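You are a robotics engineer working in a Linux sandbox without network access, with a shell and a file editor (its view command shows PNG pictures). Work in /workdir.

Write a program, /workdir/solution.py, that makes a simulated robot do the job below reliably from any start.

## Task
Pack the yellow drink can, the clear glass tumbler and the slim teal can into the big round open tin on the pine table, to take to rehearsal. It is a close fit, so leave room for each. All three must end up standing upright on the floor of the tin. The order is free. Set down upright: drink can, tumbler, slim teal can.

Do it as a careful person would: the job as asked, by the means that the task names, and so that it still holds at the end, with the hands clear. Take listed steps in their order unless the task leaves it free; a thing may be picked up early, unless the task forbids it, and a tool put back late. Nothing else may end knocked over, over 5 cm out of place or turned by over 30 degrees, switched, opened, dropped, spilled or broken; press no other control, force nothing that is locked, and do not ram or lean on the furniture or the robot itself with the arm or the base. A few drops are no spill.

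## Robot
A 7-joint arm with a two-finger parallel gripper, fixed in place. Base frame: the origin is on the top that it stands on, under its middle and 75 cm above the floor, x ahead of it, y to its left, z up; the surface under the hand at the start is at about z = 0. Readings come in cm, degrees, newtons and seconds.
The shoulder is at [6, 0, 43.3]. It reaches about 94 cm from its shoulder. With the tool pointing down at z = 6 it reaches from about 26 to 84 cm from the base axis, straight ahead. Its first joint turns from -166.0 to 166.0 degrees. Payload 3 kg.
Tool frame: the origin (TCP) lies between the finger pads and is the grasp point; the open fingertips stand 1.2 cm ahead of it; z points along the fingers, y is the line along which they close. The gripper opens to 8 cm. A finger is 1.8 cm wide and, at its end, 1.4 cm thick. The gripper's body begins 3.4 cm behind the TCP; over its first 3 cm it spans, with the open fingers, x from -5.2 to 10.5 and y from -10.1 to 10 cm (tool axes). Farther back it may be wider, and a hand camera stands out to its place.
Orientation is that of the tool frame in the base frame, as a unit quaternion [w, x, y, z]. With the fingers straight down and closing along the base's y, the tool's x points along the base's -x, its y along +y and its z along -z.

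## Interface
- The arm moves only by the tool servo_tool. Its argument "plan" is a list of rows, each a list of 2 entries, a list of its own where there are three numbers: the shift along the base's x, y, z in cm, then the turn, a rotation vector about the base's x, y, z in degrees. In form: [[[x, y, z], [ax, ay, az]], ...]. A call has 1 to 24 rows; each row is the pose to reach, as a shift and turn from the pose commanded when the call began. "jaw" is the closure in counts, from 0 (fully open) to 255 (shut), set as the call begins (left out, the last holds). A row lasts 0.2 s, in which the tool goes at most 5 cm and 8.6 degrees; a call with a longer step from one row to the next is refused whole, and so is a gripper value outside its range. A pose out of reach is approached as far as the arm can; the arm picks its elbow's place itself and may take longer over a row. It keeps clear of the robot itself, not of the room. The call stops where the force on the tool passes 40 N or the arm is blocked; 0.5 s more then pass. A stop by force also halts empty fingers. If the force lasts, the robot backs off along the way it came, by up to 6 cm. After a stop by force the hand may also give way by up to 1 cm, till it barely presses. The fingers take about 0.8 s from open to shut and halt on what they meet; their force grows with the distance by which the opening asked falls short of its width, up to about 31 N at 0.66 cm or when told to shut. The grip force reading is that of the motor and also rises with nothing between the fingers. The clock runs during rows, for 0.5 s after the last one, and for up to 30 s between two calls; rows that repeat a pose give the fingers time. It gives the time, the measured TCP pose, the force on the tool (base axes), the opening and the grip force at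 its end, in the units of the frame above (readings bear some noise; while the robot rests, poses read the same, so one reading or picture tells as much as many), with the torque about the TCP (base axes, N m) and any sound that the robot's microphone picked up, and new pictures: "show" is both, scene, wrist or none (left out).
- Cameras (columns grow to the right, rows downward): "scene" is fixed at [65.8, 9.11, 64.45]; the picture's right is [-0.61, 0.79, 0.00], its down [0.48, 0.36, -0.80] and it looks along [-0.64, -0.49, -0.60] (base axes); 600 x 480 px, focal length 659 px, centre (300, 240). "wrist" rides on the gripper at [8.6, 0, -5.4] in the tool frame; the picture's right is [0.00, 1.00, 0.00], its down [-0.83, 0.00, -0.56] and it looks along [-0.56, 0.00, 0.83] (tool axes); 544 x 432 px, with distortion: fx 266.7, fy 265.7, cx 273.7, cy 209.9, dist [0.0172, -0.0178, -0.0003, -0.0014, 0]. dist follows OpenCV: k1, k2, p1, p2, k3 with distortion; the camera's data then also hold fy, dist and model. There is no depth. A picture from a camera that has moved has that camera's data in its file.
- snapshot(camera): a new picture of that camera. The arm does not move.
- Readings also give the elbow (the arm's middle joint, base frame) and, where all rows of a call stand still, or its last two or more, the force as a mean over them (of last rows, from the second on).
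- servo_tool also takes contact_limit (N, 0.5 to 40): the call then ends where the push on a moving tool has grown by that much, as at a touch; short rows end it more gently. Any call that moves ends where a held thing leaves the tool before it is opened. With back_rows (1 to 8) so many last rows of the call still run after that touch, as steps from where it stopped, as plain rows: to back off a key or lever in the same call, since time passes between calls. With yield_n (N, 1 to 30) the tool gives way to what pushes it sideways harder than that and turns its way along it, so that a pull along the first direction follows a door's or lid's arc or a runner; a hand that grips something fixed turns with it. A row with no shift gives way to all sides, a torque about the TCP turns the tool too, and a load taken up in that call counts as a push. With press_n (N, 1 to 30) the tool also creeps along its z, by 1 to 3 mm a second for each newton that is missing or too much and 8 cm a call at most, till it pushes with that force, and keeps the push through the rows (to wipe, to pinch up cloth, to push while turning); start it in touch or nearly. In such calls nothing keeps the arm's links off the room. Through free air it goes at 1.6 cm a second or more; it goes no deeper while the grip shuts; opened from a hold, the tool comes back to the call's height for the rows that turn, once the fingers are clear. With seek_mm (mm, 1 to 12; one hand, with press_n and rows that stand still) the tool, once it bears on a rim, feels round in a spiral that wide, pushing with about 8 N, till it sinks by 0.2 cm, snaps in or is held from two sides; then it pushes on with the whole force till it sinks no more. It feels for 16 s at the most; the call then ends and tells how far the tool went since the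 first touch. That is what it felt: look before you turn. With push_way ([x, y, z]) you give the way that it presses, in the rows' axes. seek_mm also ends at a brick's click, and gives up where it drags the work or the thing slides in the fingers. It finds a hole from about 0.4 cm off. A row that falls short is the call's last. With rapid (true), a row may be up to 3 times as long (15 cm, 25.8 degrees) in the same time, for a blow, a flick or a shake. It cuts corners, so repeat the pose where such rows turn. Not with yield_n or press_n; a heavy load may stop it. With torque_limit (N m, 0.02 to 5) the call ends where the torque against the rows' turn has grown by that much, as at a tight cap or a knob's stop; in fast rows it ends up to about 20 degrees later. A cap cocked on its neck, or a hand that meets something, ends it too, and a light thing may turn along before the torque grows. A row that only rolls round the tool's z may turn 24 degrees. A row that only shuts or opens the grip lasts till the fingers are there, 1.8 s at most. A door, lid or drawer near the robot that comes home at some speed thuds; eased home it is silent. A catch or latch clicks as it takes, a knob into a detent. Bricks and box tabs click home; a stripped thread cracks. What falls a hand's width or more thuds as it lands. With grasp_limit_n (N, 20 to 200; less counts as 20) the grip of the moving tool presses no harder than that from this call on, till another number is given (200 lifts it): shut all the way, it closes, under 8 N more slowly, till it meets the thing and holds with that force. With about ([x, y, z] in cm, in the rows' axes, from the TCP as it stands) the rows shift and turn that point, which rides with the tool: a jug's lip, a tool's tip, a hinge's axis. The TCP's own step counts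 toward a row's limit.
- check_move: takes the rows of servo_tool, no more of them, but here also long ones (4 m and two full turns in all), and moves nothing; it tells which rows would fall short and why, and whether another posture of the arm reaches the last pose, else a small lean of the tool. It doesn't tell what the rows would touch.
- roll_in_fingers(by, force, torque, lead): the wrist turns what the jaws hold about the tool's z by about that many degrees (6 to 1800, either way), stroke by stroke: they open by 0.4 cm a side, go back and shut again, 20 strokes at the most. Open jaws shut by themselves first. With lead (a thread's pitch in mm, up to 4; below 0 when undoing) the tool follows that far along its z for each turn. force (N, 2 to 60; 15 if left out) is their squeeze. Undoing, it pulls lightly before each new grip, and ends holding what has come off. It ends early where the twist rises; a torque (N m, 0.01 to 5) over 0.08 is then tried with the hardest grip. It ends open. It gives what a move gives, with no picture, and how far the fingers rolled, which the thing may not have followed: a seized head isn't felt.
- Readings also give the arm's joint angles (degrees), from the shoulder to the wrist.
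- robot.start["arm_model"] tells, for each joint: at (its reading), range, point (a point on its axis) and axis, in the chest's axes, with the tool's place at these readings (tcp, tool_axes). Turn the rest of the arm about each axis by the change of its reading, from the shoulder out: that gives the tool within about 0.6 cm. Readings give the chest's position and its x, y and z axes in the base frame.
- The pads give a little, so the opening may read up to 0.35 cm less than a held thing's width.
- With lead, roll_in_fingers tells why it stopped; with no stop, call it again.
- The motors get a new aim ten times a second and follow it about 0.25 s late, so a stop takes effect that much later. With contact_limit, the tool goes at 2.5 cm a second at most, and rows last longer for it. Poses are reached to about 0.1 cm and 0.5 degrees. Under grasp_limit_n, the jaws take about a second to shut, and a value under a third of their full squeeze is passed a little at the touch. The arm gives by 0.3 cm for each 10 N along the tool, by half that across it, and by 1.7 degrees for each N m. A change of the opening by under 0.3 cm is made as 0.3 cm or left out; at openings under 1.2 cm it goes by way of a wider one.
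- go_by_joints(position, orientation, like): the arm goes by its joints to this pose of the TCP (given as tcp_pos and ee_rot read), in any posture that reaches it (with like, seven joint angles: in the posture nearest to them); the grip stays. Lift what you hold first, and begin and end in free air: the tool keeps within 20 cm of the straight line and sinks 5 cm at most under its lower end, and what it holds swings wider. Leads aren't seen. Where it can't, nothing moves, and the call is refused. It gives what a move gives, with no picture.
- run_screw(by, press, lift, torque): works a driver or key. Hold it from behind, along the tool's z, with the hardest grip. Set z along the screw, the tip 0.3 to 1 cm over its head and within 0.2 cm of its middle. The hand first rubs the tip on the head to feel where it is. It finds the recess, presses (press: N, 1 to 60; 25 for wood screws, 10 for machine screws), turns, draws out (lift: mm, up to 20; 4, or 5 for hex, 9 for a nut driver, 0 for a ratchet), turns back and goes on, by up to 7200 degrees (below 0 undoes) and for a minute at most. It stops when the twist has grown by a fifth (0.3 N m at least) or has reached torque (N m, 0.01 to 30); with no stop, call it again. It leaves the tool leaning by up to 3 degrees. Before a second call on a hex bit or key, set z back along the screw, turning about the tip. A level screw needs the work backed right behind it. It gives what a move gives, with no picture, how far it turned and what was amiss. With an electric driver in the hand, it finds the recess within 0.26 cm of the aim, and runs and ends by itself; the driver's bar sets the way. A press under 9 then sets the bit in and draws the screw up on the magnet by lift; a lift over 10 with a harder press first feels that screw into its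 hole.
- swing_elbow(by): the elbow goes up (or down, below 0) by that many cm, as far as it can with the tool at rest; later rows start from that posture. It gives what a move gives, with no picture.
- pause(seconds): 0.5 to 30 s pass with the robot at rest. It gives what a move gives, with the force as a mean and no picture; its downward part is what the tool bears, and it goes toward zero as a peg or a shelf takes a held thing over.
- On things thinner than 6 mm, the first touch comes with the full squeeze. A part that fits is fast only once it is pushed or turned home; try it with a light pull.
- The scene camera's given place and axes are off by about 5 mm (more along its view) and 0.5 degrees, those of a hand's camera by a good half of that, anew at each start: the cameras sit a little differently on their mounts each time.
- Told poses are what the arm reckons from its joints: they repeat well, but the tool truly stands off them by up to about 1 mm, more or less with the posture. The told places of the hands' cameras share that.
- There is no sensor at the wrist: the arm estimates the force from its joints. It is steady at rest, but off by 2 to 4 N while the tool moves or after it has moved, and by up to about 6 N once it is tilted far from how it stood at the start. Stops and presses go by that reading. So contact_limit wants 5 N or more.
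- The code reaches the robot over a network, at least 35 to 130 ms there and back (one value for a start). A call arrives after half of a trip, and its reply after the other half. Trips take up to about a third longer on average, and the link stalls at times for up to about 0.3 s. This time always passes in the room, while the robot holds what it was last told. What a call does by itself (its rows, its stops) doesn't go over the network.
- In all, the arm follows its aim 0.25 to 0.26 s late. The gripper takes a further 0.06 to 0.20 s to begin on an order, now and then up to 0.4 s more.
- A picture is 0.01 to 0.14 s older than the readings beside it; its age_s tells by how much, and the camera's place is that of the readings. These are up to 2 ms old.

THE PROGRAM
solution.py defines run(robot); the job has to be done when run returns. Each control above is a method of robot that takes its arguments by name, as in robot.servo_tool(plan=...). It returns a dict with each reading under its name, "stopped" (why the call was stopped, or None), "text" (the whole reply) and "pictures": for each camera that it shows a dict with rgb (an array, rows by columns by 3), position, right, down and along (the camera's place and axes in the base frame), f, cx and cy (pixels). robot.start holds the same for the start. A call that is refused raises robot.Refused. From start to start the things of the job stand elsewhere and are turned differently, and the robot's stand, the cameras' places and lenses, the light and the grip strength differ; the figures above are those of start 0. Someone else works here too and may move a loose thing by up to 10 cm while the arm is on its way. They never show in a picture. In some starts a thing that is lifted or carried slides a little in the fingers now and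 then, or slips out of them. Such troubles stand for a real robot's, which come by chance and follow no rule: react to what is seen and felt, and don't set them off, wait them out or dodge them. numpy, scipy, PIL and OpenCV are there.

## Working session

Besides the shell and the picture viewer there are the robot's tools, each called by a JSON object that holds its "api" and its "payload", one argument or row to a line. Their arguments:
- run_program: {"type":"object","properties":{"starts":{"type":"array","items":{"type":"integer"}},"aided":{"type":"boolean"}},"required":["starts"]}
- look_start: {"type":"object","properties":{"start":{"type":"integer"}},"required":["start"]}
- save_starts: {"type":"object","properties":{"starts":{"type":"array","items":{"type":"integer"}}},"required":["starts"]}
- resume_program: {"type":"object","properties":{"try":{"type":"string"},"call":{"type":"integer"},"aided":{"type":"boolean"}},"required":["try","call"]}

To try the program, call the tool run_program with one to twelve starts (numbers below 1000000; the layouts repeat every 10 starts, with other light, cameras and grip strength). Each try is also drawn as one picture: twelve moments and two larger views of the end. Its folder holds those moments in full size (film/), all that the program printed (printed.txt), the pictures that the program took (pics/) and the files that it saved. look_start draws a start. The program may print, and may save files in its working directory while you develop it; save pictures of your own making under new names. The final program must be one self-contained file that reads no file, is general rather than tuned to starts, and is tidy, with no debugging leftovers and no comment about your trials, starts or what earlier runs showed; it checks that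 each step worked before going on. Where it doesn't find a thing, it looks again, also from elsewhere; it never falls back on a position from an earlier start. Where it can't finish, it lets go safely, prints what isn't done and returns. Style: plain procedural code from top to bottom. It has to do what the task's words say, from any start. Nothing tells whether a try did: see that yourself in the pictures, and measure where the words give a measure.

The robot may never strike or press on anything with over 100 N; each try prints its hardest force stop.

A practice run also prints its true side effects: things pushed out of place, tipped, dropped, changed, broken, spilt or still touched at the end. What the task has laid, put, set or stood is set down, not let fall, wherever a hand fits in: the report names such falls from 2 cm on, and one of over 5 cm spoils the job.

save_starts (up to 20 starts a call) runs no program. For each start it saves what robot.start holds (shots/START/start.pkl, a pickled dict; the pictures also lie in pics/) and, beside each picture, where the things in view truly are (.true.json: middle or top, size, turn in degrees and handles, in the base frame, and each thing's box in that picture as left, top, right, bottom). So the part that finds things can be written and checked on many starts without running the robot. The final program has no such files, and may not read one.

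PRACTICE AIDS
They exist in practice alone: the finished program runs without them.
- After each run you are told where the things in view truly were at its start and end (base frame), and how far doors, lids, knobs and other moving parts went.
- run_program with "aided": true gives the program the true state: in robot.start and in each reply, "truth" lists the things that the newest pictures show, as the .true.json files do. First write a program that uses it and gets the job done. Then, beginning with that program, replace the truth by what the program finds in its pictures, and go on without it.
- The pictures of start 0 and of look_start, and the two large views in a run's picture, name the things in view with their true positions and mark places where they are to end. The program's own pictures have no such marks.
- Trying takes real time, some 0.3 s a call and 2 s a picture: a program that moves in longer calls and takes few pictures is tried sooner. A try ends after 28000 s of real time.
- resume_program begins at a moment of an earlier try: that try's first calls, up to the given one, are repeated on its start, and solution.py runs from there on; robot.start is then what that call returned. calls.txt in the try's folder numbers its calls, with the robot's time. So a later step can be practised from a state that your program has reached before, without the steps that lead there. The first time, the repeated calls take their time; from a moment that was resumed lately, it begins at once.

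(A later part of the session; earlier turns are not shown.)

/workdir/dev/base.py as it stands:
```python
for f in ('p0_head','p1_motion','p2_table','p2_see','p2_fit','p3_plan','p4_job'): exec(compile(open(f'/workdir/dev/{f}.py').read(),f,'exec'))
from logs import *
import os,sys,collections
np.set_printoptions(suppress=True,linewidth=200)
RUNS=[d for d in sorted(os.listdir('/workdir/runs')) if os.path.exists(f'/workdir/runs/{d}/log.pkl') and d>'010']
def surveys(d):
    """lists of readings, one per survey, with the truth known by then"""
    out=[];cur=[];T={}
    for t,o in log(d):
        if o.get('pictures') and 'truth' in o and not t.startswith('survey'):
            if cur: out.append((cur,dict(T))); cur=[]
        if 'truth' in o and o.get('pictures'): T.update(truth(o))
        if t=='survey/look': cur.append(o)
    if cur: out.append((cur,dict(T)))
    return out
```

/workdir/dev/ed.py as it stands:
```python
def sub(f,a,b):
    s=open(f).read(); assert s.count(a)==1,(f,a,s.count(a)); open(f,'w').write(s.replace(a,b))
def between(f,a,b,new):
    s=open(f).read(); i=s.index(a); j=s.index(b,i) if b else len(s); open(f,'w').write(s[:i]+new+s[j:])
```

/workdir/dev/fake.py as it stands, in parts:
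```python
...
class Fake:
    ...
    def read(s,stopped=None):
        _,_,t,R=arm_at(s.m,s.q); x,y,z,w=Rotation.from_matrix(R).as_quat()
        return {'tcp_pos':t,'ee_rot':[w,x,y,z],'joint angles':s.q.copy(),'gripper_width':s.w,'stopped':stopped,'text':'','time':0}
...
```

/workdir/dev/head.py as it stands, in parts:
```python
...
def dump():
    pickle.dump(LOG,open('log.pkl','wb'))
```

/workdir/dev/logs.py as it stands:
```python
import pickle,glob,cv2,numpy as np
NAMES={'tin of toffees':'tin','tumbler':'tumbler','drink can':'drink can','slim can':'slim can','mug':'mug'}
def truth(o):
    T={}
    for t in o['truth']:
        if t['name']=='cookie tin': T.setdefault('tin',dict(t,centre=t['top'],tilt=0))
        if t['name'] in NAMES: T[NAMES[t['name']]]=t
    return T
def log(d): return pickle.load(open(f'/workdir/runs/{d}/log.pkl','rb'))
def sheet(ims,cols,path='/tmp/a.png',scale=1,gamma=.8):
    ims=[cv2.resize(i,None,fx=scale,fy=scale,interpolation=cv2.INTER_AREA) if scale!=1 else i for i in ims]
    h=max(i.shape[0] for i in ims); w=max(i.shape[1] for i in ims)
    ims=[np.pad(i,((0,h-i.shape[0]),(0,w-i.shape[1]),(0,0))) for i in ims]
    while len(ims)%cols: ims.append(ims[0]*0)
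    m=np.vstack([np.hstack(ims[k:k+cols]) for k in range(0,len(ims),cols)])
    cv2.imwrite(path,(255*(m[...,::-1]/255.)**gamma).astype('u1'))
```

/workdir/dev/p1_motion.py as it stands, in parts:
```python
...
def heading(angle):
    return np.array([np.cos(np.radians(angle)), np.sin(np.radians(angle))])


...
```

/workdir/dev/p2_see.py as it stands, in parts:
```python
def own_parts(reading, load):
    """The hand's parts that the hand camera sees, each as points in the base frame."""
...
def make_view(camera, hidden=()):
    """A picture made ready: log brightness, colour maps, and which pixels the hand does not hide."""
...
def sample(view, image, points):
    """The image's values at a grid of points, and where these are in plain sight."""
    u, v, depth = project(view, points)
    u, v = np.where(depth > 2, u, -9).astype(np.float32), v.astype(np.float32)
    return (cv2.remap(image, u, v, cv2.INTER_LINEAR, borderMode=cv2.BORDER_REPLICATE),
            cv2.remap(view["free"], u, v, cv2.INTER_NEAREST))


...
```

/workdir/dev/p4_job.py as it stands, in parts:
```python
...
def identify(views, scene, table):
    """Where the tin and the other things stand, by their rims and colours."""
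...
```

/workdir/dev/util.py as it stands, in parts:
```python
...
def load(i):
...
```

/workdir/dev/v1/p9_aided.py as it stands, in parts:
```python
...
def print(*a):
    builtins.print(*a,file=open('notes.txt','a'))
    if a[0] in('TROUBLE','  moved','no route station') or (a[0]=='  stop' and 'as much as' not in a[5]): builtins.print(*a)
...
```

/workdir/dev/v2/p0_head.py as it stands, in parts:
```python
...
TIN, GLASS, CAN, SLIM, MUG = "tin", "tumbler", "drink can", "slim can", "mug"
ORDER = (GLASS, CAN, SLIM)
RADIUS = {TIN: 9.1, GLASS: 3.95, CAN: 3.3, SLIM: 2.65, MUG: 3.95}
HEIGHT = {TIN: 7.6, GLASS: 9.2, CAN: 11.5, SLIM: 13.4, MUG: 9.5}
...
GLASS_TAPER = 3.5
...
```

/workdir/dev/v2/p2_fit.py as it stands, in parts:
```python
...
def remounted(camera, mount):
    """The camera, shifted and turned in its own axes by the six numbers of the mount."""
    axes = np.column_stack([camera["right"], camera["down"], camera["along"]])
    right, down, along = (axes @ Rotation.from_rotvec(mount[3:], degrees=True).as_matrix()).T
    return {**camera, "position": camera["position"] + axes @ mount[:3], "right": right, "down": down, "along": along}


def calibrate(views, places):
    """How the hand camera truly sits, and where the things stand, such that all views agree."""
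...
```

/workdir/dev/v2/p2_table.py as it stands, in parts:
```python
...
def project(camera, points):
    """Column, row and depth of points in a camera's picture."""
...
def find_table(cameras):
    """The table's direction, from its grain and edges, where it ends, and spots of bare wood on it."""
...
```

```bash
cd /workdir/dev; cat > ly.py <<'E'
exec(open('/workdir/dev/base.py').read())
import re,ast
def last_survey(d):
    L=log(d); notes=open(f'/workdir/runs/{d}/notes.txt').read()
    m=re.search(r'ALL LAID (\d+)',notes); n=int(m.group(1)) if m else 0
    R=[o for t,o in L if t.endswith('survey/look') and o['call']>n]
    S=[o for t,o in L if t.endswith('survey') and o.get('pictures') and o['call']>n]
    if not m: R=R[-13:]; S=S[-2:]
    T={}
    for t,o in L:
        if 'truth' in o and o.get('pictures'): T.update(truth(o))
    laid={k:ast.literal_eval(v) for k,v in re.findall(r'LAID ([a-z ]+) (\[.*\])',notes)}
    if d=='027_start86': laid={GLASS:[56.9,38.8,-55]}
    laid={k:np.r_[T[k]['centre'][:2],v[2]] for k,v in laid.items() if T[k]['tilt']>70}
    for k in ORDER:
        if k not in laid and T[k]['tilt']>70: laid[k]=np.r_[T[k]['centre'][:2],np.nan]
    views=[make_view(o['pictures']['wrist'],own_parts(o,None)) for o in R]
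    scene=make_view(S[0]['pictures']['scene'])
    return views,scene,find_table([scene,*views]),laid,T
E
python3 - <<'E'
exec(open('/workdir/dev/ly.py').read())
ims=[]
for name in (CAN,SLIM,GLASS):
  for d in ('030_start100','030_start102'):
    views,scene,table,laid,T=last_survey(d)
    p=np.r_[laid[name][:2],RADIUS[name]]
    c=[]
    for v in [scene]+views:
        u,w,z=project(v,p)
        if 60<u<480 and 60<w<300+100*(v is scene) and z>5: c.append((z/v['f'],v,u,w))
    for s,v,u,w in sorted(c,key=lambda x:x[0])[:3]:
        h=8.5/s
        M=np.array([[300/(2*h),0,150-u*300/(2*h)],[0,300/(2*h),150-w*300/(2*h)]])
        ims.append(cv2.warpAffine(v['rgb'],M,(300,300),flags=cv2.INTER_CUBIC))
sheet(ims,6)
E
```

```text
(no output)
```

View /tmp/a.png

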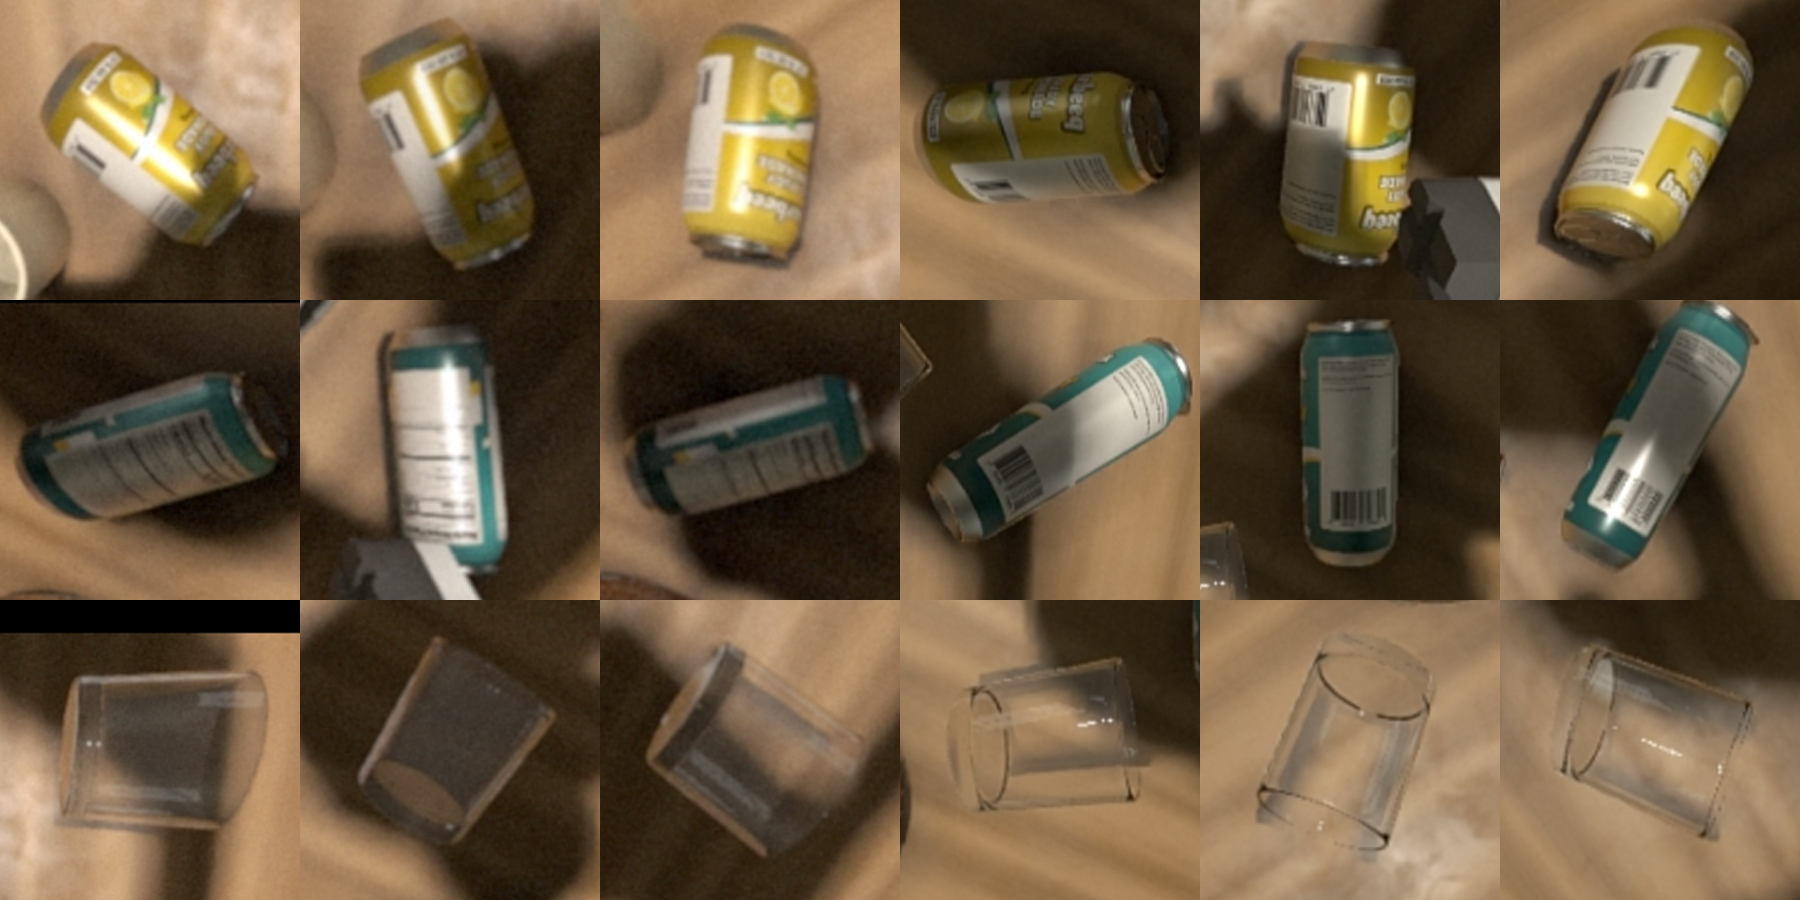

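```bash
cd /workdir/dev; cat > p2_lie.py <<'E'
def lying_axis(name, bearings):
    """The way from foot to top of a thing that lies on its side, and the height of its middle."""
    slope = np.radians(GLASS_TAPER if name == GLASS else 0.0)
    x, y = heading(bearings) * np.cos(slope)
    return np.stack([x, y, np.full_like(x, np.sin(slope))], -1), RADIUS[name] - np.tan(slope) * HEIGHT[name] / 2


def outline(name, count):
    """Lines on a thing that show as edges: along its axis from its middle, sideways, and towards the eye."""
    heights, radii = np.transpose(PROFILE[name])
    across, along = np.radians(np.linspace(-70, 70, count)), np.linspace(heights[1], heights[-1], count)
    lines = [[np.full(count, height), radius * np.sin(across), radius * np.cos(across)]
             for height, radius in (PROFILE[name][k] for k in (0, 1, -1))]
    lines += [[along, side * np.interp(along, heights, radii), np.full(count, 0.3)] for side in (1, -1)]
    return np.transpose(lines, (0, 2, 1)) - [HEIGHT[name] / 2, 0, 0]


def edge_map(view, blur):
    """How clearly edges run through each pixel, and which way, as cosine and sine of their doubled angle."""
    gx, gy = (cv2.Sobel(view["log"], cv2.CV_32F, k, 1 - k, scale=1 / 8) for k in (1, 0))
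    c, s, energy = [cv2.GaussianBlur(a.mean(-1), (0, 0), 0.6) for a in (gy**2 - gx**2, -2 * gx * gy, gx**2 + gy**2)]
    edges = np.dstack([c, s]) / (energy[..., None] + FAINT**2)
    return cv2.GaussianBlur(edges, (0, 0), blur) - 0.7 * cv2.GaussianBlur(edges, (0, 0), 3 * blur + 2)


def outline_scores(views, name, guesses, blur, count):
    """For each guess (x, y, bearing of the top): how well edges in the views trace the thing lying there."""
    axis, height = lying_axis(name, guesses[:, 2])
    middle = np.column_stack([guesses[:, :2], np.full(len(guesses), height)])
    total, sight = 0.0, 0.0
    for view in views:
        side = np.cross(axis, view["position"] - middle)
        side /= np.linalg.norm(side, axis=1, keepdims=True)
        points = middle[:, None, None] + outline(name, count) @ np.stack([axis, side, np.cross(side, axis)], 1)[:, None]
        u, v, _ = project(view, points)
        slant = 2 * np.arctan2(np.gradient(v, axis=-1), np.gradient(u, axis=-1)).reshape(len(guesses), -1)
        edges, seen = sample(view, edge_map(view, blur), points.reshape(len(guesses), -1, 3))
        total = total + np.mean(seen * (edges[..., 0] * np.cos(slant) + edges[..., 1] * np.sin(slant)), 1)
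        sight = sight + seen.mean(1)
    return total / (sight + 1.0)
E
cat > l1.py <<'E'
exec(open('/workdir/dev/ly.py').read())
exec(open('/workdir/dev/p2_lie.py').read())
FAINT=0.05
PROFILE={GLASS:[[0,3.4],[0.9,3.4],[9.2,3.9]],CAN:[[0,2.5],[0.9,3.3],[10.0,3.3],[11.3,2.7]],SLIM:[[0,2.0],[0.8,2.65],[12.2,2.65],[13.2,2.15]]}
def cases(ds):
    out=[]
    for d in ds:
        views,scene,table,laid,T=last_survey(d)
        places=identify(views,scene,table); mount,places=calibrate(views,places)
        out.append((d,[remounted(v,mount) for v in views],scene,table,laid,places,T))
    return out
def grid(g,dx,da,n=2):
    o=np.stack(np.meshgrid(*[np.arange(-n,n+1)]*3),-1).reshape(-1,3)*[dx,dx,da]
    return g+o
E
cat > l2.py <<'E'
exec(open('/workdir/dev/l1.py').read())
C=cases(['030_start100','030_start101','030_start102','030_start103','027_start86'])
pickle.dump(C,open('/tmp/cases.pkl','wb'))
ims=[]
for d,views,scene,table,laid,places,T in C:
    for name,g0 in laid.items():
        res=[]
        for flip in (0,180):
            g=g0+[0,0,flip]
            for dx,da,bl in ((0.4,6,2),(0.2,2,1),(0.08,1,0.5)):
                G=grid(g,dx,da,3); s=outline_scores(views[:8],name,G,bl,12); g=G[np.argmax(s)]
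            res.append((s.max(),g))
        print(d,name,[(round(float(s),3),(g-g0).round(1)) for s,g in res])
E
time python3 l2.py
```

```text
030_start100 tumbler [(0.175, array([ 0.2,  0.1, 17. ])), (0.105, array([  1. ,   0.5, 192. ]))]
030_start100 drink can [(0.277, array([0.3, 0.1, 1. ])), (0.242, array([  0.2,   0.1, 180. ]))]
030_start100 slim can [(0.275, array([0.2, 0. , 0. ])), (0.232, array([  0.,   0., 181.]))]
030_start101 tumbler [(0.257, array([-0.1,  0.3,  2. ])), (0.132, array([ -0.9,  -0.2, 182. ]))]
030_start102 tumbler [(0.23, array([ 0.1,  0.3, -6. ])), (0.124, array([  0.,   0., 167.]))]
030_start102 drink can [(0.284, array([0. , 0.2, 0. ])), (0.234, array([ -0.1,  -0.2, 179. ]))]
030_start102 slim can [(0.277, array([-0.2,  0.1,  0. ])), (0.227, array([ -0.1,   0.1, 180. ]))]
030_start103 slim can [(0.291, array([-0.3,  0.1, -1. ])), (0.262, array([ -0.1,   0.1, 180. ]))]
027_start86 tumbler [(0.23, array([ 0.1, -0.1, 27. ])), (0.121, array([  0.8,  -0.2, 207. ]))]
real	0m37.226s
user	0m36.581s
sys	0m1.502s
```

{"api": "run_program", "payload": {
  "starts": [104,105,106,107,108,109,110,112,114,116],
  "aided": true
}}

```text
start 104: the program ran to its end; ended at 192 s after 134 calls; force stops 0; side effects: glass tipped; soda can tipped; slim can tipped; picture: runs/031_start104/film.png
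truly, at the start (base frame, cm): drink can middle [46.9, 54.0, 5.8], turned -17.0 degrees; cookie tin top [57.1, 30.9, 0.4], turned -166.0 degrees; tumbler middle [55.6, 60.1, 4.6], turned -138.0 degrees; slim can middle [70.4, 45.0, 6.7], turned -41.0 degrees
truly, at the end (base frame, cm): drink can middle [37.7, 37.6, 3.3], turned -21.0 degrees; cookie tin top [57.1, 30.9, 0.4], turned -166.0 degrees; tumbler middle [24.5, 31.7, 3.8], turned -105.0 degrees; slim can middle [47.4, 46.0, 2.7], turned 26.0 degrees; tin of toffees middle [57.1, 30.9, 3.8], turned -166.0 degrees

start 105: the program ran to its end; ended at 184 s after 130 calls; force stops 0; side effects: glass tipped; soda can tipped; slim can tipped; picture: runs/031_start105/film.png
truly, at the start (base frame, cm): drink can middle [25.1, 35.4, 5.8], turned -34.0 degrees; cookie tin top [36.1, 7.7, 0.4], turned 98.0 degrees; tumbler middle [47.9, 54.8, 4.6], turned -132.0 degrees; slim can middle [70.4, 56.1, 6.7], turned -45.0 degrees; tin of toffees middle [36.1, 7.7, 3.8], turned 98.0 degrees
truly, at the end (base frame, cm): drink can middle [59.9, 13.6, 3.3], turned 14.0 degrees; cookie tin top [36.1, 7.7, 0.4], turned 98.0 degrees; tumbler middle [57.6, 43.4, 3.8], turned -140.0 degrees; slim can middle [40.1, 28.9, 2.7], turned 57.0 degrees; tin of toffees middle [36.1, 7.7, 3.8], turned 98.0 degrees

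start 106: the program ran to its end; ended at 236 s after 181 calls; force stops 0; side effects: soda can tipped; slim can was let fall 3 cm into its place; picture: runs/031_start106/film.png
truly, at the start (base frame, cm): drink can middle [32.9, 29.6, 5.8], turned -45.0 degrees; cookie tin top [48.9, 20.2, 0.4], turned -133.0 degrees; tumbler middle [45.0, 49.3, 4.6], turned -45.0 degrees; slim can middle [80.2, 43.4, 6.7], turned 59.0 degrees; tin of toffees middle [48.9, 20.2, 3.8], turned -133.0 degrees; lid middle [16.3, -16.3, 0.9], turned -45.0 degrees
truly, at the end (base frame, cm): drink can middle [63.9, 35.8, 3.3], turned 20.0 degrees; cookie tin top [48.9, 20.2, 0.4], turned -133.0 degrees; tumbler middle [40.7, 45.3, 4.6], turned -39.0 degrees; slim can middle [79.4, 43.0, 6.7], turned 59.0 degrees; tin of toffees middle [48.9, 20.2, 3.8], turned -133.0 degrees

start 107: the program ran to its end; ended at 233 s after 174 calls; force stops 0; side effects: glass tipped; soda can tipped; slim can tipped; slim can was dropped, not set down; slim can was let fall 8 cm into its place; picture: runs/031_start107/film.png
truly, at the start (base frame, cm): drink can middle [21.4, 32.5, 5.8], turned -140.0 degrees; cookie tin top [45.9, 27.9, 0.4], turned 113.0 degrees; tumbler middle [40.4, 50.1, 4.6], turned 126.0 degrees; slim can middle [64.2, 43.0, 6.7], turned -45.0 degrees; tin of toffees middle [45.9, 27.9, 3.8], turned 113.0 degrees
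truly, at the end (base frame, cm): drink can middle [28.8, 32.9, 3.3], turned -143.0 degrees; cookie tin top [45.9, 27.9, 0.4], turned 113.0 degrees; tumbler middle [53.7, 48.3, 3.8], turned -144.0 degrees; slim can middle [32.4, 42.0, 2.7], turned -88.0 degrees; tin of toffees middle [45.9, 27.9, 3.8], turned 113.0 degrees

start 108: the program ran to its end; ended at 178 s after 132 calls; force stops 0; side effects: glass tipped; soda can tipped; slim can tipped; picture: runs/031_start108/film.png
truly, at the start (base frame, cm): drink can middle [41.7, 50.4, 5.8], turned -162.0 degrees; cookie tin top [42.5, 13.9, 0.4], turned 74.0 degrees; tumbler middle [48.0, 35.6, 4.6], turned 127.0 degrees; slim can middle [55.1, 28.7, 6.7], turned -45.0 degrees; tin of toffees middle [42.5, 13.9, 3.8], turned 74.0 degrees
truly, at the end (base frame, cm): drink can middle [43.3, 43.5, 3.3], turned -143.0 degrees; cookie tin top [42.5, 13.9, 0.4], turned 74.0 degrees; tumbler middle [25.8, 30.3, 3.8], turned 132.0 degrees; slim can middle [60.5, 24.2, 2.6], turned -5.0 degrees; tin of toffees middle [42.5, 13.9, 3.8], turned 74.0 degrees

start 109: the program ran to its end; ended at 233 s after 171 calls; force stops 0; side effects: glass tipped; slim can tipped; picture: runs/031_start109/film.png
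truly, at the start (base frame, cm): drink can middle [5.4, -16.5, 5.8], turned -27.0 degrees; cookie tin top [11.9, -39.2, 0.4], turned -25.0 degrees; tumbler middle [31.7, -31.9, 4.6], turned 140.0 degrees; slim can middle [41.3, -41.0, 6.7], turned -130.0 degrees
truly, at the end (base frame, cm): drink can middle [5.5, -16.5, 5.8], turned -29.0 degrees; cookie tin top [11.9, -39.2, 0.4], turned -25.0 degrees; tumbler middle [35.3, -28.4, 3.8], turned 86.0 degrees; slim can middle [30.0, -45.4, 2.6], turned -99.0 degrees; tin of toffees middle [11.9, -39.2, 3.8], turned -25.0 degrees

start 110: the program ran to its end; ended at 193 s after 146 calls; force stops 0; side effects: soda can tipped; slim can tipped; picture: runs/031_start110/film.png
truly, at the start (base frame, cm): drink can middle [13.9, -17.2, 5.8], turned -47.0 degrees; cookie tin top [6.4, -34.9, 0.4], turned 161.0 degrees; tumbler middle [37.5, -33.4, 4.6], turned -43.0 degrees; slim can middle [28.2, -49.4, 6.7], turned 50.0 degrees; tin of toffees middle [6.4, -34.9, 3.8], turned 161.0 degrees
truly, at the end (base frame, cm): drink can middle [20.2, -21.9, 3.3], turned -106.0 degrees; cookie tin top [6.4, -34.9, 0.4], turned 161.0 degrees; tumbler middle [44.1, -38.2, 4.6], turned -42.0 degrees; slim can middle [22.6, -42.3, 2.6], turned 20.0 degrees; tin of toffees middle [6.4, -34.9, 3.8], turned 161.0 degrees

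start 112: the program ran to its end; ended at 180 s after 134 calls; force stops 0; side effects: glass tipped; soda can tipped; slim can tipped; picture: runs/031_start112/film.png
truly, at the start (base frame, cm): drink can middle [41.1, 35.4, 5.8], turned -68.0 degrees; cookie tin top [52.4, 8.3, 0.4], turned -14.0 degrees; tumbler middle [33.7, 20.2, 4.6], turned -143.0 degrees; slim can middle [74.9, 44.7, 6.7], turned -138.0 degrees; tin of toffees middle [52.4, 8.3, 3.8], turned -14.0 degrees
truly, at the end (base frame, cm): drink can middle [49.0, 45.5, 3.3], turned 65.0 degrees; cookie tin top [52.4, 8.3, 0.4], turned -14.0 degrees; tumbler middle [53.0, 28.2, 3.8], turned 177.0 degrees; slim can middle [30.4, 25.1, 2.6], turned -153.0 degrees; tin of toffees middle [52.4, 8.3, 3.8], turned -14.0 degrees

start 114: the program ran to its end; ended at 225 s after 164 calls; force stops 0; side effects: glass tipped; slim can tipped; picture: runs/031_start114/film.png
truly, at the start (base frame, cm): drink can middle [46.9, 54.0, 5.8], turned -17.0 degrees; cookie tin top [57.1, 30.9, 0.4], turned -166.0 degrees; tumbler middle [55.6, 60.1, 4.6], turned -138.0 degrees; slim can middle [70.4, 45.0, 6.7], turned -41.0 degrees
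truly, at the end (base frame, cm): drink can middle [40.0, 47.9, 5.8], turned -19.0 degrees; cookie tin top [57.1, 30.9, 0.4], turned -166.0 degrees; tumbler middle [40.0, 34.6, 3.8], turned -48.0 degrees; slim can middle [41.8, 6.8, 2.7], turned 32.0 degrees; tin of toffees middle [57.1, 30.9, 3.8], turned -166.0 degrees

start 116: the program ran to its end; ended at 197 s after 145 calls; force stops 0; side effects: soda can tipped; slim can tipped; picture: runs/031_start116/film.png
truly, at the start (base frame, cm): drink can middle [32.9, 29.6, 5.8], turned -45.0 degrees; cookie tin top [48.9, 20.2, 0.4], turned -133.0 degrees; tumbler middle [45.0, 49.3, 4.6], turned -45.0 degrees; slim can middle [80.2, 43.4, 6.7], turned 59.0 degrees; tin of toffees middle [48.9, 20.2, 3.8], turned -133.0 degrees
truly, at the end (base frame, cm): drink can middle [29.0, 26.8, 3.3], turned 12.0 degrees; cookie tin top [48.9, 20.2, 0.4], turned -133.0 degrees; tumbler middle [51.7, 46.3, 4.6], turned -43.0 degrees; slim can middle [36.4, 38.0, 2.7], turned -150.0 degrees; tin of toffees middle [48.9, 20.2, 3.8], turned -133.0 degrees
```

```bash
cd /workdir/runs; for d in 031_*; do echo == $d; grep "held level\|trouble\|LAID" $d/notes.txt | cut -c1-100; tail -1 $d/notes.txt | cut -c1-170; done
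```

```text
== 031_start104
held level tumbler [([24.2, 31.3, 8.4], 87)] [ 22.5  36.3   4.  151.   51.5  -0.3]
LAID tumbler [24.2, 31.3, 153.9]
held level drink can [([37.7, 37.5, 12.2], 88)] [39.3 41.6  3.3 69.  49.  -0. ]
LAID drink can [37.7, 37.6, 69.0]
held level slim can [([47.6, 46.1, 12.2], 90)] [ 45.5  50.5   2.6 115.4  49.1  -0. ]
LAID slim can [47.5, 46.1, 115.6]
ALL LAID 91
   places {'tin': [57.0, 30.8], 'mug': [91.5, 53.3]} [] [ 0.05  0.17  0.16 -0.07 -0.12  0.03] {'tumbler': [24.2, 31.3, 153.9], 'drink can': [37.7, 37.6, 69.0], 'slim can'
== 031_start105
held level tumbler [([57.2, 43.2, 8.4], 87)] [ 52.1  44.7   4.1 124.4  45.5   0.2]
LAID tumbler [57.3, 43.3, 121.7]
held level drink can [([59.7, 13.1, 7.3], 80)] [ 58.7  17.3   3.2 104.6  49.1   0. ]
LAID drink can [59.7, 13.1, 104.5]
held level slim can [([40.1, 28.9, 8.0], 90)] [ 36.2  31.6   2.6 146.2  49.    0. ]
LAID slim can [40.1, 29.0, 146.7]
ALL LAID 87
   places {'tin': [36.3, 7.9], 'mug': [85.2, 40.2]} [] [ 0.05  0.22 -0.57 -0.09  0.05 -0.15] {'tumbler': [57.3, 43.3, 121.7], 'drink can': [59.7, 13.1, 104.5], 'slim can'
== 031_start106
trouble the tumbler is no longer where it was
held level drink can [([64.5, 31.4, 7.3], 32)] [ 63.7  34.1   3.3 109.5  49.   -0. ]
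LAID drink can [65.0, 30.1, 109.5]
trouble the slim can slipped out
ALL LAID 139
   places {'tin': [49.0, 20.2], 'slim can': [79.2, 42.9], 'mug': [89.2, 51.0], 'tumbler': [40.8, 45.2]} [] [-0.2  -0.12 -0.31 -0.1  -0.04  0.01] {'drink can': [65.0, 30.1
== 031_start107
held level tumbler [([50.1, 45.2, 12.3], 87)] [ 44.7  45.9   4.1 131.7  45.8   0.2]
LAID tumbler [50.0, 45.2, 129.2]
held level drink can [([29.2, 33.1, 12.7], 89)] [ 26.6  36.6   3.3 127.   49.   -0. ]
LAID drink can [29.2, 33.1, 127.1]
trouble the slim can does not come to stand
ALL LAID 132
   places {'tin': [45.9, 27.8], 'mug': [86.7, 47.9]} [] [ 0.11  0.03  0.17 -0.05  0.13 -0.29] {'tumbler': [50.0, 45.2, 129.2], 'drink can': [29.2, 33.1, 127.1]}
== 031_start108
held level tumbler [([26.1, 29.8, 8.4], 86)] [26.9 35.1  4.1 40.6 45.7  0.2]
LAID tumbler [26.2, 29.8, 38.3]
held level drink can [([43.0, 43.4, 7.6], 90)] [ 40.4  46.9   3.3 127.   48.8   0. ]
LAID drink can [43.0, 43.4, 127.1]
held level slim can [([60.4, 24.2, 8.4], 90)] [60.8 29.   2.6 84.4 48.8 -0. ]
LAID slim can [60.4, 24.2, 84.8]
ALL LAID 90
   places {'tin': [42.5, 13.9], 'mug': [86.1, 47.6]} [] [ 0.24 -0.04 -0.07 -0.07 -0.02  0.26] {'tumbler': [26.2, 29.8, 38.3], 'drink can': [43.0, 43.4, 127.1], 'slim can'
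== 031_start109
held level tumbler [([35.0, -28.3, 14.2], 85)] [ 39.7 -25.8   4.1 -13.3  45.6   0.2]
LAID tumbler [34.9, -28.4, 344.0]
trouble the drink can slipped out
held level slim can [([30.7, -45.6, 10.1], 57)] [ 34.8 -46.2   2.7  -9.5  49.1  -0. ]
LAID slim can [30.1, -45.5, 350.6]
ALL LAID 129
   places {'tin': [12.0, -39.1], 'drink can': [5.5, -16.5], 'mug': [36.3, -74.3]} [] [-0.15  0.01  0.51  0.03  0.02  0.05] {'tumbler': [34.9, -28.4, 344.0], 'slim can': [
== 031_start110
trouble the tumbler is no longer where it was
held level drink can [([20.3, -22.0, 10.3], 90)] [ 24.5 -23.2   3.4 -16.4  49.   -0. ]
LAID drink can [20.3, -22.0, 343.5]
held level slim can [([22.5, -42.3, 11.4], 89)] [ 24.2 -46.8   2.6 -70.5  48.8  -0. ]
LAID slim can [22.5, -42.3, 289.9]
ALL LAID 103
   places {'tin': [6.3, -34.8], 'mug': [31.4, -69.5], 'tumbler': [44.1, -38.2]} [] [ 0.2   0.04  0.48  0.18 -0.02 -0.06] {'drink can': [20.3, -22.0, 343.5], 'slim can': [
== 031_start112
held level tumbler [([51.2, 29.3, 11.6], 87)] [56.5 30.4  4.1 52.2 45.2 -0.2]
LAID tumbler [51.2, 29.4, 54.9]
held level drink can [([54.4, 43.1, 7.3], 28)] [ 52.   44.4   3.3 151.3  49.2  -0. ]
LAID drink can [55.8, 42.3, 151.4]
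held level slim can [([30.4, 25.1, 6.5], 82)] [ 28.3  29.3   2.6 117.1  49.1   0. ]
LAID slim can [30.4, 25.1, 116.9]
ALL LAID 91
   places {'tin': [52.4, 8.2], 'mug': [86.4, 41.0]} [] [ 0.26  0.01 -0.15 -0.07  0.04 -0.19] {'tumbler': [51.2, 29.4, 54.9], 'drink can': [55.8, 42.3, 151.4], 'slim can':
== 031_start114
held level tumbler [([40.0, 34.6, 12.4], 86)] [ 3.490e+01  3.540e+01  4.100e+00  2.125e+02  5.160e+0
LAID tumbler [40.1, 34.5, 214.9]
trouble the drink can is no longer where it was
held level slim can [([41.7, 6.8, 6.9], 90)] [ 39.3  10.7   2.7 121.9  49.   -0. ]
LAID slim can [41.7, 6.7, 121.9]
ALL LAID 122
   places {'tin': [57.1, 31.0], 'drink can': [39.9, 47.9], 'mug': [91.5, 53.4]} [] [ 0.15 -0.09 -0.08  0.13  0.5  -0.35] {'tumbler': [40.1, 34.5, 214.9], 'slim can': [41.
== 031_start116
trouble the tumbler is no longer where it was
held level drink can [([28.8, 26.8, 7.4], 84)] [ 28.   31.    3.3 102.2  48.8   0. ]
LAID drink can [28.8, 26.7, 102.2]
held level slim can [([36.3, 37.9, 8.7], 90)] [ 33.9  41.9   2.6 119.7  49.   -0. ]
LAID slim can [36.2, 37.8, 119.7]
ALL LAID 102
   places {'tin': [48.8, 20.1], 'mug': [89.3, 50.8], 'tumbler': [51.7, 46.2]} [] [ 0.12  0.15 -0.04 -0.03  0.6  -0.07] {'drink can': [28.8, 26.7, 102.2], 'slim can': [36.
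```

```bash
cd /workdir/dev; cat > l2.py <<'E'
exec(open('/workdir/dev/l1.py').read())
ds=[d for d in RUNS if d[:3] in ('030','031')]+['027_start86']
C=cases(ds)
for d,views,scene,table,laid,places,T in C:
    for name,g0 in laid.items():
        res=[]
        if np.isnan(g0[2]):
            G=np.array([[*g0[:2],b] for b in range(0,360,4)]); g0=G[np.argmax(outline_scores(views[:8],name,G,1.5,12))]
        for flip in (0,180):
            g=g0+[0,0,flip]
            for dx,da,bl in ((0.3,12,2),(0.2,3,1),(0.08,1,0.5)):
                G=grid(g,dx,da,3); s=outline_scores(views[:8],name,G,bl,12); g=G[np.argmax(s)]
            res.append((s.max(),g))
        print(d,name,[(round(float(s),3),(g-g0).round(1)) for s,g in res])
        laid[name]=res[0][1]
pickle.dump(C,open('/tmp/cases.pkl','wb'))
E
time python3 l2.py
```

```text
030_start100 tumbler [(0.175, array([ 0.3,  0. , 17. ])), (0.106, array([  1.1,   0.4, 193. ]))]
030_start100 drink can [(0.278, array([0.3, 0.1, 1. ])), (0.241, array([  0.2,   0.1, 180. ]))]
030_start100 slim can [(0.275, array([0.2, 0. , 0. ])), (0.233, array([  0.1,   0. , 181. ]))]
030_start101 tumbler [(0.257, array([-0.1,  0.3,  2. ])), (0.132, array([ -0.8,  -0.1, 181. ]))]
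030_start102 tumbler [(0.23, array([ 0.1,  0.3, -6. ])), (0.124, array([  0.,   0., 167.]))]
030_start102 drink can [(0.284, array([0. , 0.2, 0. ])), (0.234, array([ -0.1,  -0.2, 179. ]))]
030_start102 slim can [(0.277, array([-0.2,  0.1,  0. ])), (0.227, array([ -0.1,   0.1, 180. ]))]
030_start103 slim can [(0.29, array([-0.2,  0.1, -1. ])), (0.261, array([ -0.1,   0.1, 180. ]))]
031_start104 tumbler [(0.223, array([-0.4,  0.1,  1. ])), (0.122, array([  0.3,  -0.5, 185. ]))]
031_start104 drink can [(0.298, array([-0.2,  0.1,  0. ])), (0.264, array([ -0.2,  -0. , 180. ]))]
031_start104 slim can [(0.291, array([-0.2,  0.1,  0. ])), (0.252, array([ -0. ,  -0.3, 181. ]))]
031_start105 tumbler [(0.233, array([ 0.1,  0.4, -1. ])), (0.114, array([ -0.4,   1. , 182. ]))]
031_start105 drink can [(0.258, array([0. , 0.4, 0. ])), (0.208, array([  0.1,   0.2, 179. ]))]
031_start105 slim can [(0.28, array([0. , 0.2, 0. ])), (0.241, array([  0.1,   0.1, 181. ]))]
031_start106 drink can [(0.249, array([-0.1,  0.2,  1. ])), (0.22, array([ -0.1,   0.1, 180. ]))]
031_start107 tumbler [(0.176, array([ 0.1,  0.1, -4. ])), (0.113, array([ -0.2,   0.9, 167. ]))]
031_start107 drink can [(0.259, array([ 0.,  0., -1.])), (0.243, array([  0.2,  -0.3, 179. ]))]
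031_start107 slim can [(0.233, array([-0.2,  0. ,  1. ])), (0.191, array([  0.1,   0. , 183. ]))]
031_start108 tumbler [(0.194, array([ 0.1, -0.2,  1. ])), (0.117, array([  0.2,  -0.2, 175. ]))]
031_start108 drink can [(0.245, array([ 0.1, -0.1,  0. ])), (0.265, array([  0.3,  -0.4, 179. ]))]
031_start108 slim can [(0.26, array([0. , 0.1, 0. ])), (0.214, array([  0.1,  -0.1, 179. ]))]
031_start109 tumbler [(0.204, array([0.1, 0.1, 0. ])), (0.095, array([  0.2,  -0.2, 175. ]))]
031_start109 slim can [(0.268, array([ 0.2, -0.1,  0. ])), (0.226, array([  0.1,   0. , 180. ]))]
031_start110 drink can [(0.298, array([0.2, 0. , 0. ])), (0.26, array([ -0.4,   0.2, 180. ]))]
031_start110 slim can [(0.245, array([ 0. , -0.1,  0. ])), (0.226, array([  0.1,  -0.4, 179. ]))]
031_start112 tumbler [(0.257, array([ 0.1,  0.1, -2. ])), (0.132, array([  0.4,   0.4, 176. ]))]
031_start112 drink can [(0.297, array([-0.1,  0. ,  4. ])), (0.24, array([  0.2,  -0. , 184. ]))]
031_start112 slim can [(0.242, array([-0.1,  0.1,  0. ])), (0.239, array([ -0.4,   0.6, 181. ]))]
031_start114 tumbler [(0.206, array([-0.1, -0.2,  0. ])), (0.106, array([  0.5,   0.2, 184. ]))]
031_start114 slim can [(0.314, array([-0.2,  0.1,  1. ])), (0.251, array([ -0.2,   0. , 182. ]))]
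031_start116 drink can [(0.242, array([-0.2,  0.2, -1. ])), (0.2, array([ -0.1,  -0.4, 180. ]))]
031_start116 slim can [(0.255, array([-0.1,  0. ,  1. ])), (0.238, array([  0.3,  -0.5, 181. ]))]
027_start86 tumbler [(0.23, array([ 0.1, -0.1, 27. ])), (0.126, array([  0.8,  -0.1, 209. ]))]
real	2m11.412s
user	2m2.393s
sys	0m6.643s
```

```bash
cd /workdir/dev; cat > l3.py <<'E'
exec(open('/workdir/dev/l1.py').read())
C=pickle.load(open('/tmp/cases.pkl','rb'))
ims=[]
for name in ORDER:
    H=HEIGHT[name]; hs=np.arange(-1,H+1.01,0.1); rs=np.arange(1.2,4.6,0.1)
    A=np.zeros((len(rs),len(hs))); B=A.copy(); Cc=A.copy(); N=0
    t=np.radians(np.linspace(-70,70,15))
    for d,views,scene,table,laid,places,T in C:
        if name not in laid: continue
        g=laid[name]; axis,z=lying_axis(name,g[2:]); axis=axis[0]; mid=np.r_[g[:2],z]
        for v in views[:8]:
            side=np.cross(axis,v['position']-mid); side/=np.linalg.norm(side); face=np.cross(side,axis)
            P=mid+(hs[None,:,None,None]-H/2)*axis+rs[:,None,None,None]*(np.sin(t)[:,None]*side+np.cos(t)[:,None]*face)
            u,w,_=project(v,P); sl=2*np.arctan2(np.gradient(w,axis=-1),np.gradient(u,axis=-1)).reshape(-1,15)
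            e,seen=sample(v,edge_map(v,0.4),P.reshape(-1,15,3))
            if seen.mean()<0.9: continue
            A+=(e[...,0]*np.cos(sl)+e[...,1]*np.sin(sl)).mean(1).reshape(A.shape); N+=1
            if name!=GLASS:
                c,_=sample(v,v['colours'][name],P.reshape(-1,15,3)); Cc+=c.mean(1).reshape(A.shape)
    A/=N; Cc/=N
    pk=np.argwhere((A==ndimage.maximum_filter(A,7))&(A>0.05))
    print(name,[(round(float(hs[j]),1),round(float(rs[i]),1),round(float(A[i,j]),2)) for i,j in pk])
    for M in (A*2+0.3,(A-A[:,::-1])*2+0.5,Cc,(Cc-Cc[:,::-1])+0.5):
        ims.append(cv2.resize(np.repeat((np.clip(M[::-1],0,1)*255).astype('u1')[...,None],3,2),None,fx=5,fy=5,interpolation=cv2.INTER_NEAREST))
sheet(ims,2,gamma=1)
E
time python3 l3.py
```

```text
tumbler [(-0.4, 1.2, 0.13), (1.5, 1.2, 0.16), (9.9, 1.6, 0.08), (-0.1, 3.4, 0.32), (1.1, 3.4, 0.29), (9.2, 3.9, 0.25)]
drink can [(9.2, 1.2, 0.05), (9.8, 1.2, 0.1), (11.7, 1.2, 0.16), (5.0, 2.2, 0.14), (-0.2, 2.4, 0.35), (9.5, 2.4, 0.1), (5.5, 2.6, 0.13), (10.7, 2.6, 0.27), (11.5, 2.7, 0.29), (6.4, 3.0, 0.06), (8.4, 3.0, 0.14), (0.9, 3.1, 0.35), (4.7, 3.1, 0.16), (1.8, 3.2, 0.27), (10.0, 3.3, 0.08), (10.5, 4.4, 0.08)]
slim can [(-0.2, 1.9, 0.37), (12.6, 2.0, 0.27), (13.4, 2.0, 0.31), (0.8, 2.3, 0.42), (5.2, 2.3, 0.11), (6.7, 2.4, 0.12), (9.0, 2.4, 0.11), (10.2, 2.4, 0.14), (2.0, 2.5, 0.34), (11.6, 2.5, 0.21), (1.8, 4.4, 0.06)]
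real	0m10.021s
user	0m7.586s
sys	0m2.355s
```

View /tmp/a.png

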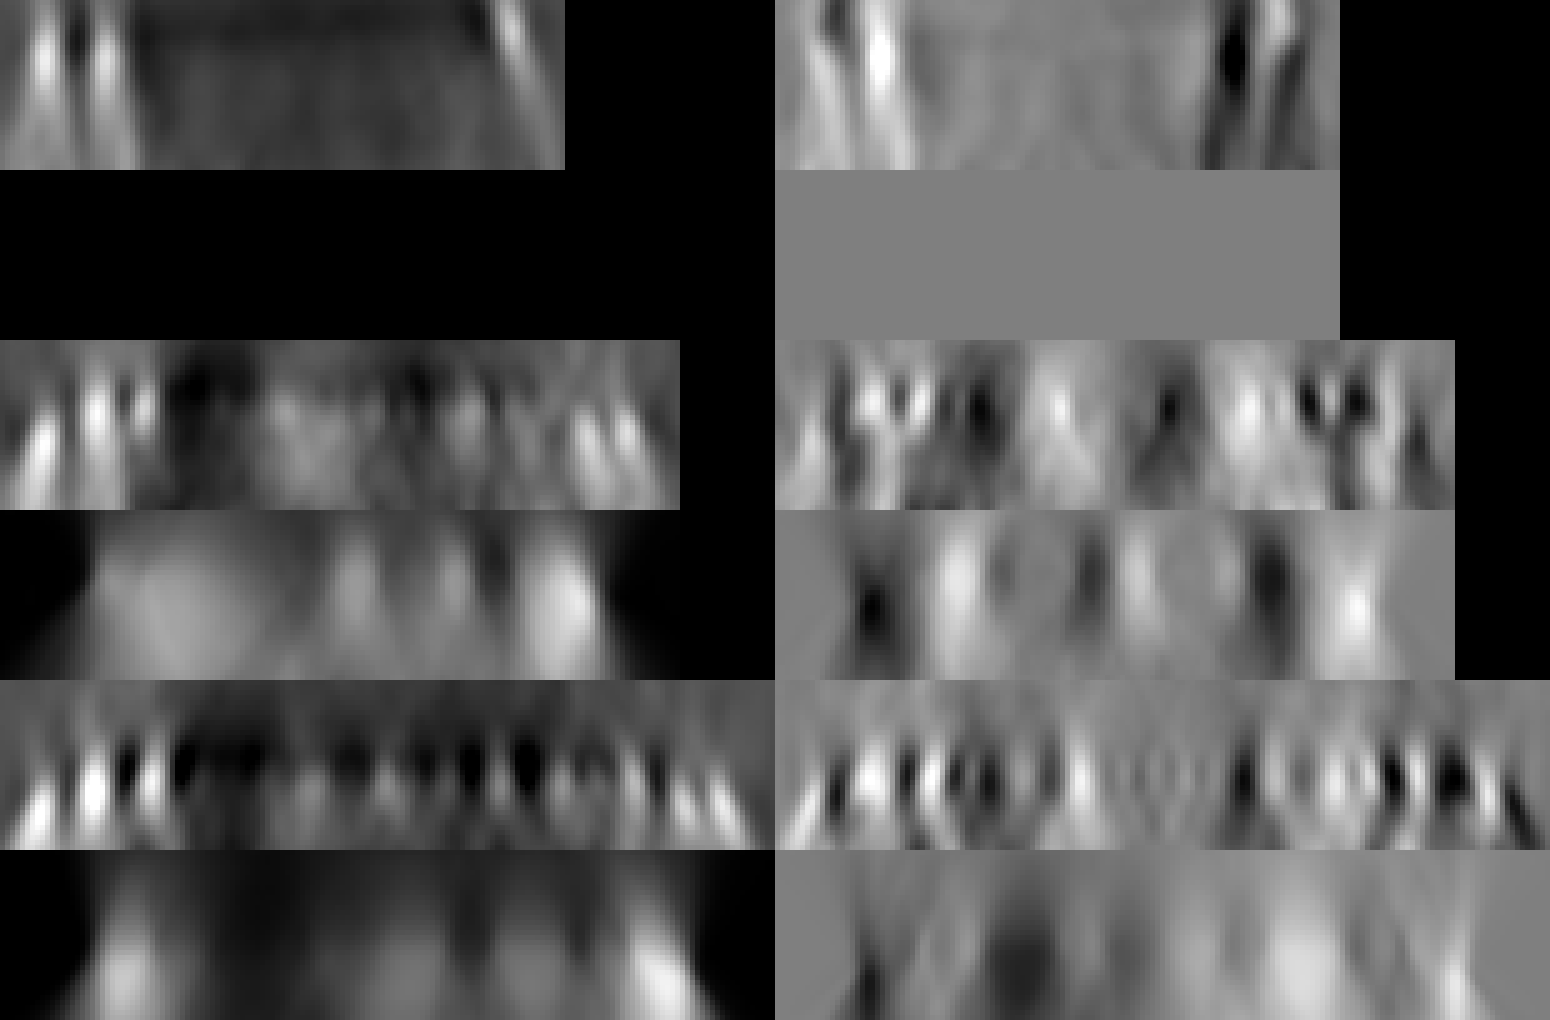

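```bash
cd /workdir/dev; python3 - <<'E'
from ed import *
between('p2_lie.py','def outline(name','def edge_map','''def outline(name, count):
    """Lines on a thing that show as edges: along its axis from its middle, sideways, and towards the eye."""
    across, along = np.radians(np.linspace(-70, 70, count)), np.linspace(1.2, HEIGHT[name] - 1.5, count)
    width = RADIUS[name] - np.tan(np.radians(TAPER[name])) * (HEIGHT[name] - along)
    lines = [[along, side * width, np.full(count, 0.3)] for side in (1, -1)]
    lines += [[np.full(count, z), radius * np.sin(across), radius * np.cos(across)] for z, radius in RINGS[name]]
    return np.transpose(lines, (0, 2, 1)) - [HEIGHT[name] / 2, 0, 0]


''')
sub('p2_lie.py','np.radians(GLASS_TAPER if name == GLASS else 0.0)','np.radians(TAPER[name])')
sub('l1.py','def cases','''TAPER={GLASS:3.5,CAN:0.,SLIM:0.}
RINGS={GLASS:((0,3.4),(1.1,3.4),(9.2,3.9)),CAN:((-0.1,2.4),(0.9,3.1),(1.8,3.3),(10.7,2.6),(11.5,2.7)),SLIM:((-0.1,1.9),(0.8,2.35),(2.0,2.6),(12.6,2.0),(13.4,2.1))}
def cases''')
E
cat > l4.py <<'E'
exec(open('/workdir/dev/l1.py').read())
C=pickle.load(open('/tmp/cases.pkl','rb'))
import functools
em=edge_map; cache={}
def edge_map(v,b):
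    k=(id(v),b,FAINT)
    if k not in cache: cache[k]=em(v,b)
    return cache[k]
for FAINT,bl0 in ((0.05,0.5),(0.03,0.3),(0.08,0.3)):
  out=collections.defaultdict(list)
  for d,views,scene,table,laid,places,T in C:
    cache.clear()
    for name,g0 in laid.items():
        res=[]
        for flip in (0,180):
            g=g0+[0,0,flip]
            for dx,da,bl in ((0.25,3,bl0),(0.08,1,bl0)):
                G=grid(g,dx,da,3); s=outline_scores(views[:8],name,G,bl,12); g=G[np.argmax(s)]
            res.append((s.max(),g))
        out[name].append((res[0][0],res[0][0]-res[1][0],np.linalg.norm(res[0][1][:2]-T[name]['centre'][:2])))
  for n,v in out.items(): print(FAINT,n,'score',np.min(v,0)[0].round(2),'err',np.max(v,0)[2].round(2),np.sort(np.array(v)[:,1]).round(3))
E
time python3 l4.py
```

```text
0.05 tumbler score 0.2 err 0.34 [0.084 0.089 0.102 0.108 0.114 0.115 0.136 0.138 0.147 0.147 0.161]
0.05 drink can score 0.27 err 0.38 [0.037 0.044 0.058 0.061 0.061 0.07  0.074 0.078 0.082 0.086]
0.05 slim can score 0.25 err 0.3 [0.035 0.042 0.042 0.049 0.056 0.057 0.06  0.061 0.067 0.071 0.073 0.084]
0.03 tumbler score 0.23 err 0.35 [0.097 0.103 0.116 0.118 0.127 0.132 0.147 0.149 0.151 0.155 0.17 ]
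0.03 drink can score 0.28 err 0.31 [0.035 0.047 0.056 0.062 0.067 0.071 0.072 0.074 0.079 0.08 ]
0.03 slim can score 0.26 err 0.3 [0.039 0.04  0.045 0.051 0.059 0.06  0.062 0.066 0.069 0.069 0.075 0.093]
0.08 tumbler score 0.15 err 0.34 [0.054 0.068 0.07  0.08  0.087 0.087 0.099 0.109 0.12  0.124 0.135]
0.08 drink can score 0.22 err 0.38 [0.037 0.041 0.053 0.056 0.057 0.067 0.069 0.08  0.081 0.087]
0.08 slim can score 0.21 err 0.24 [0.037 0.037 0.043 0.05  0.055 0.055 0.056 0.063 0.064 0.071 0.076 0.08 ]
real	0m18.168s
user	0m16.688s
sys	0m1.514s
```

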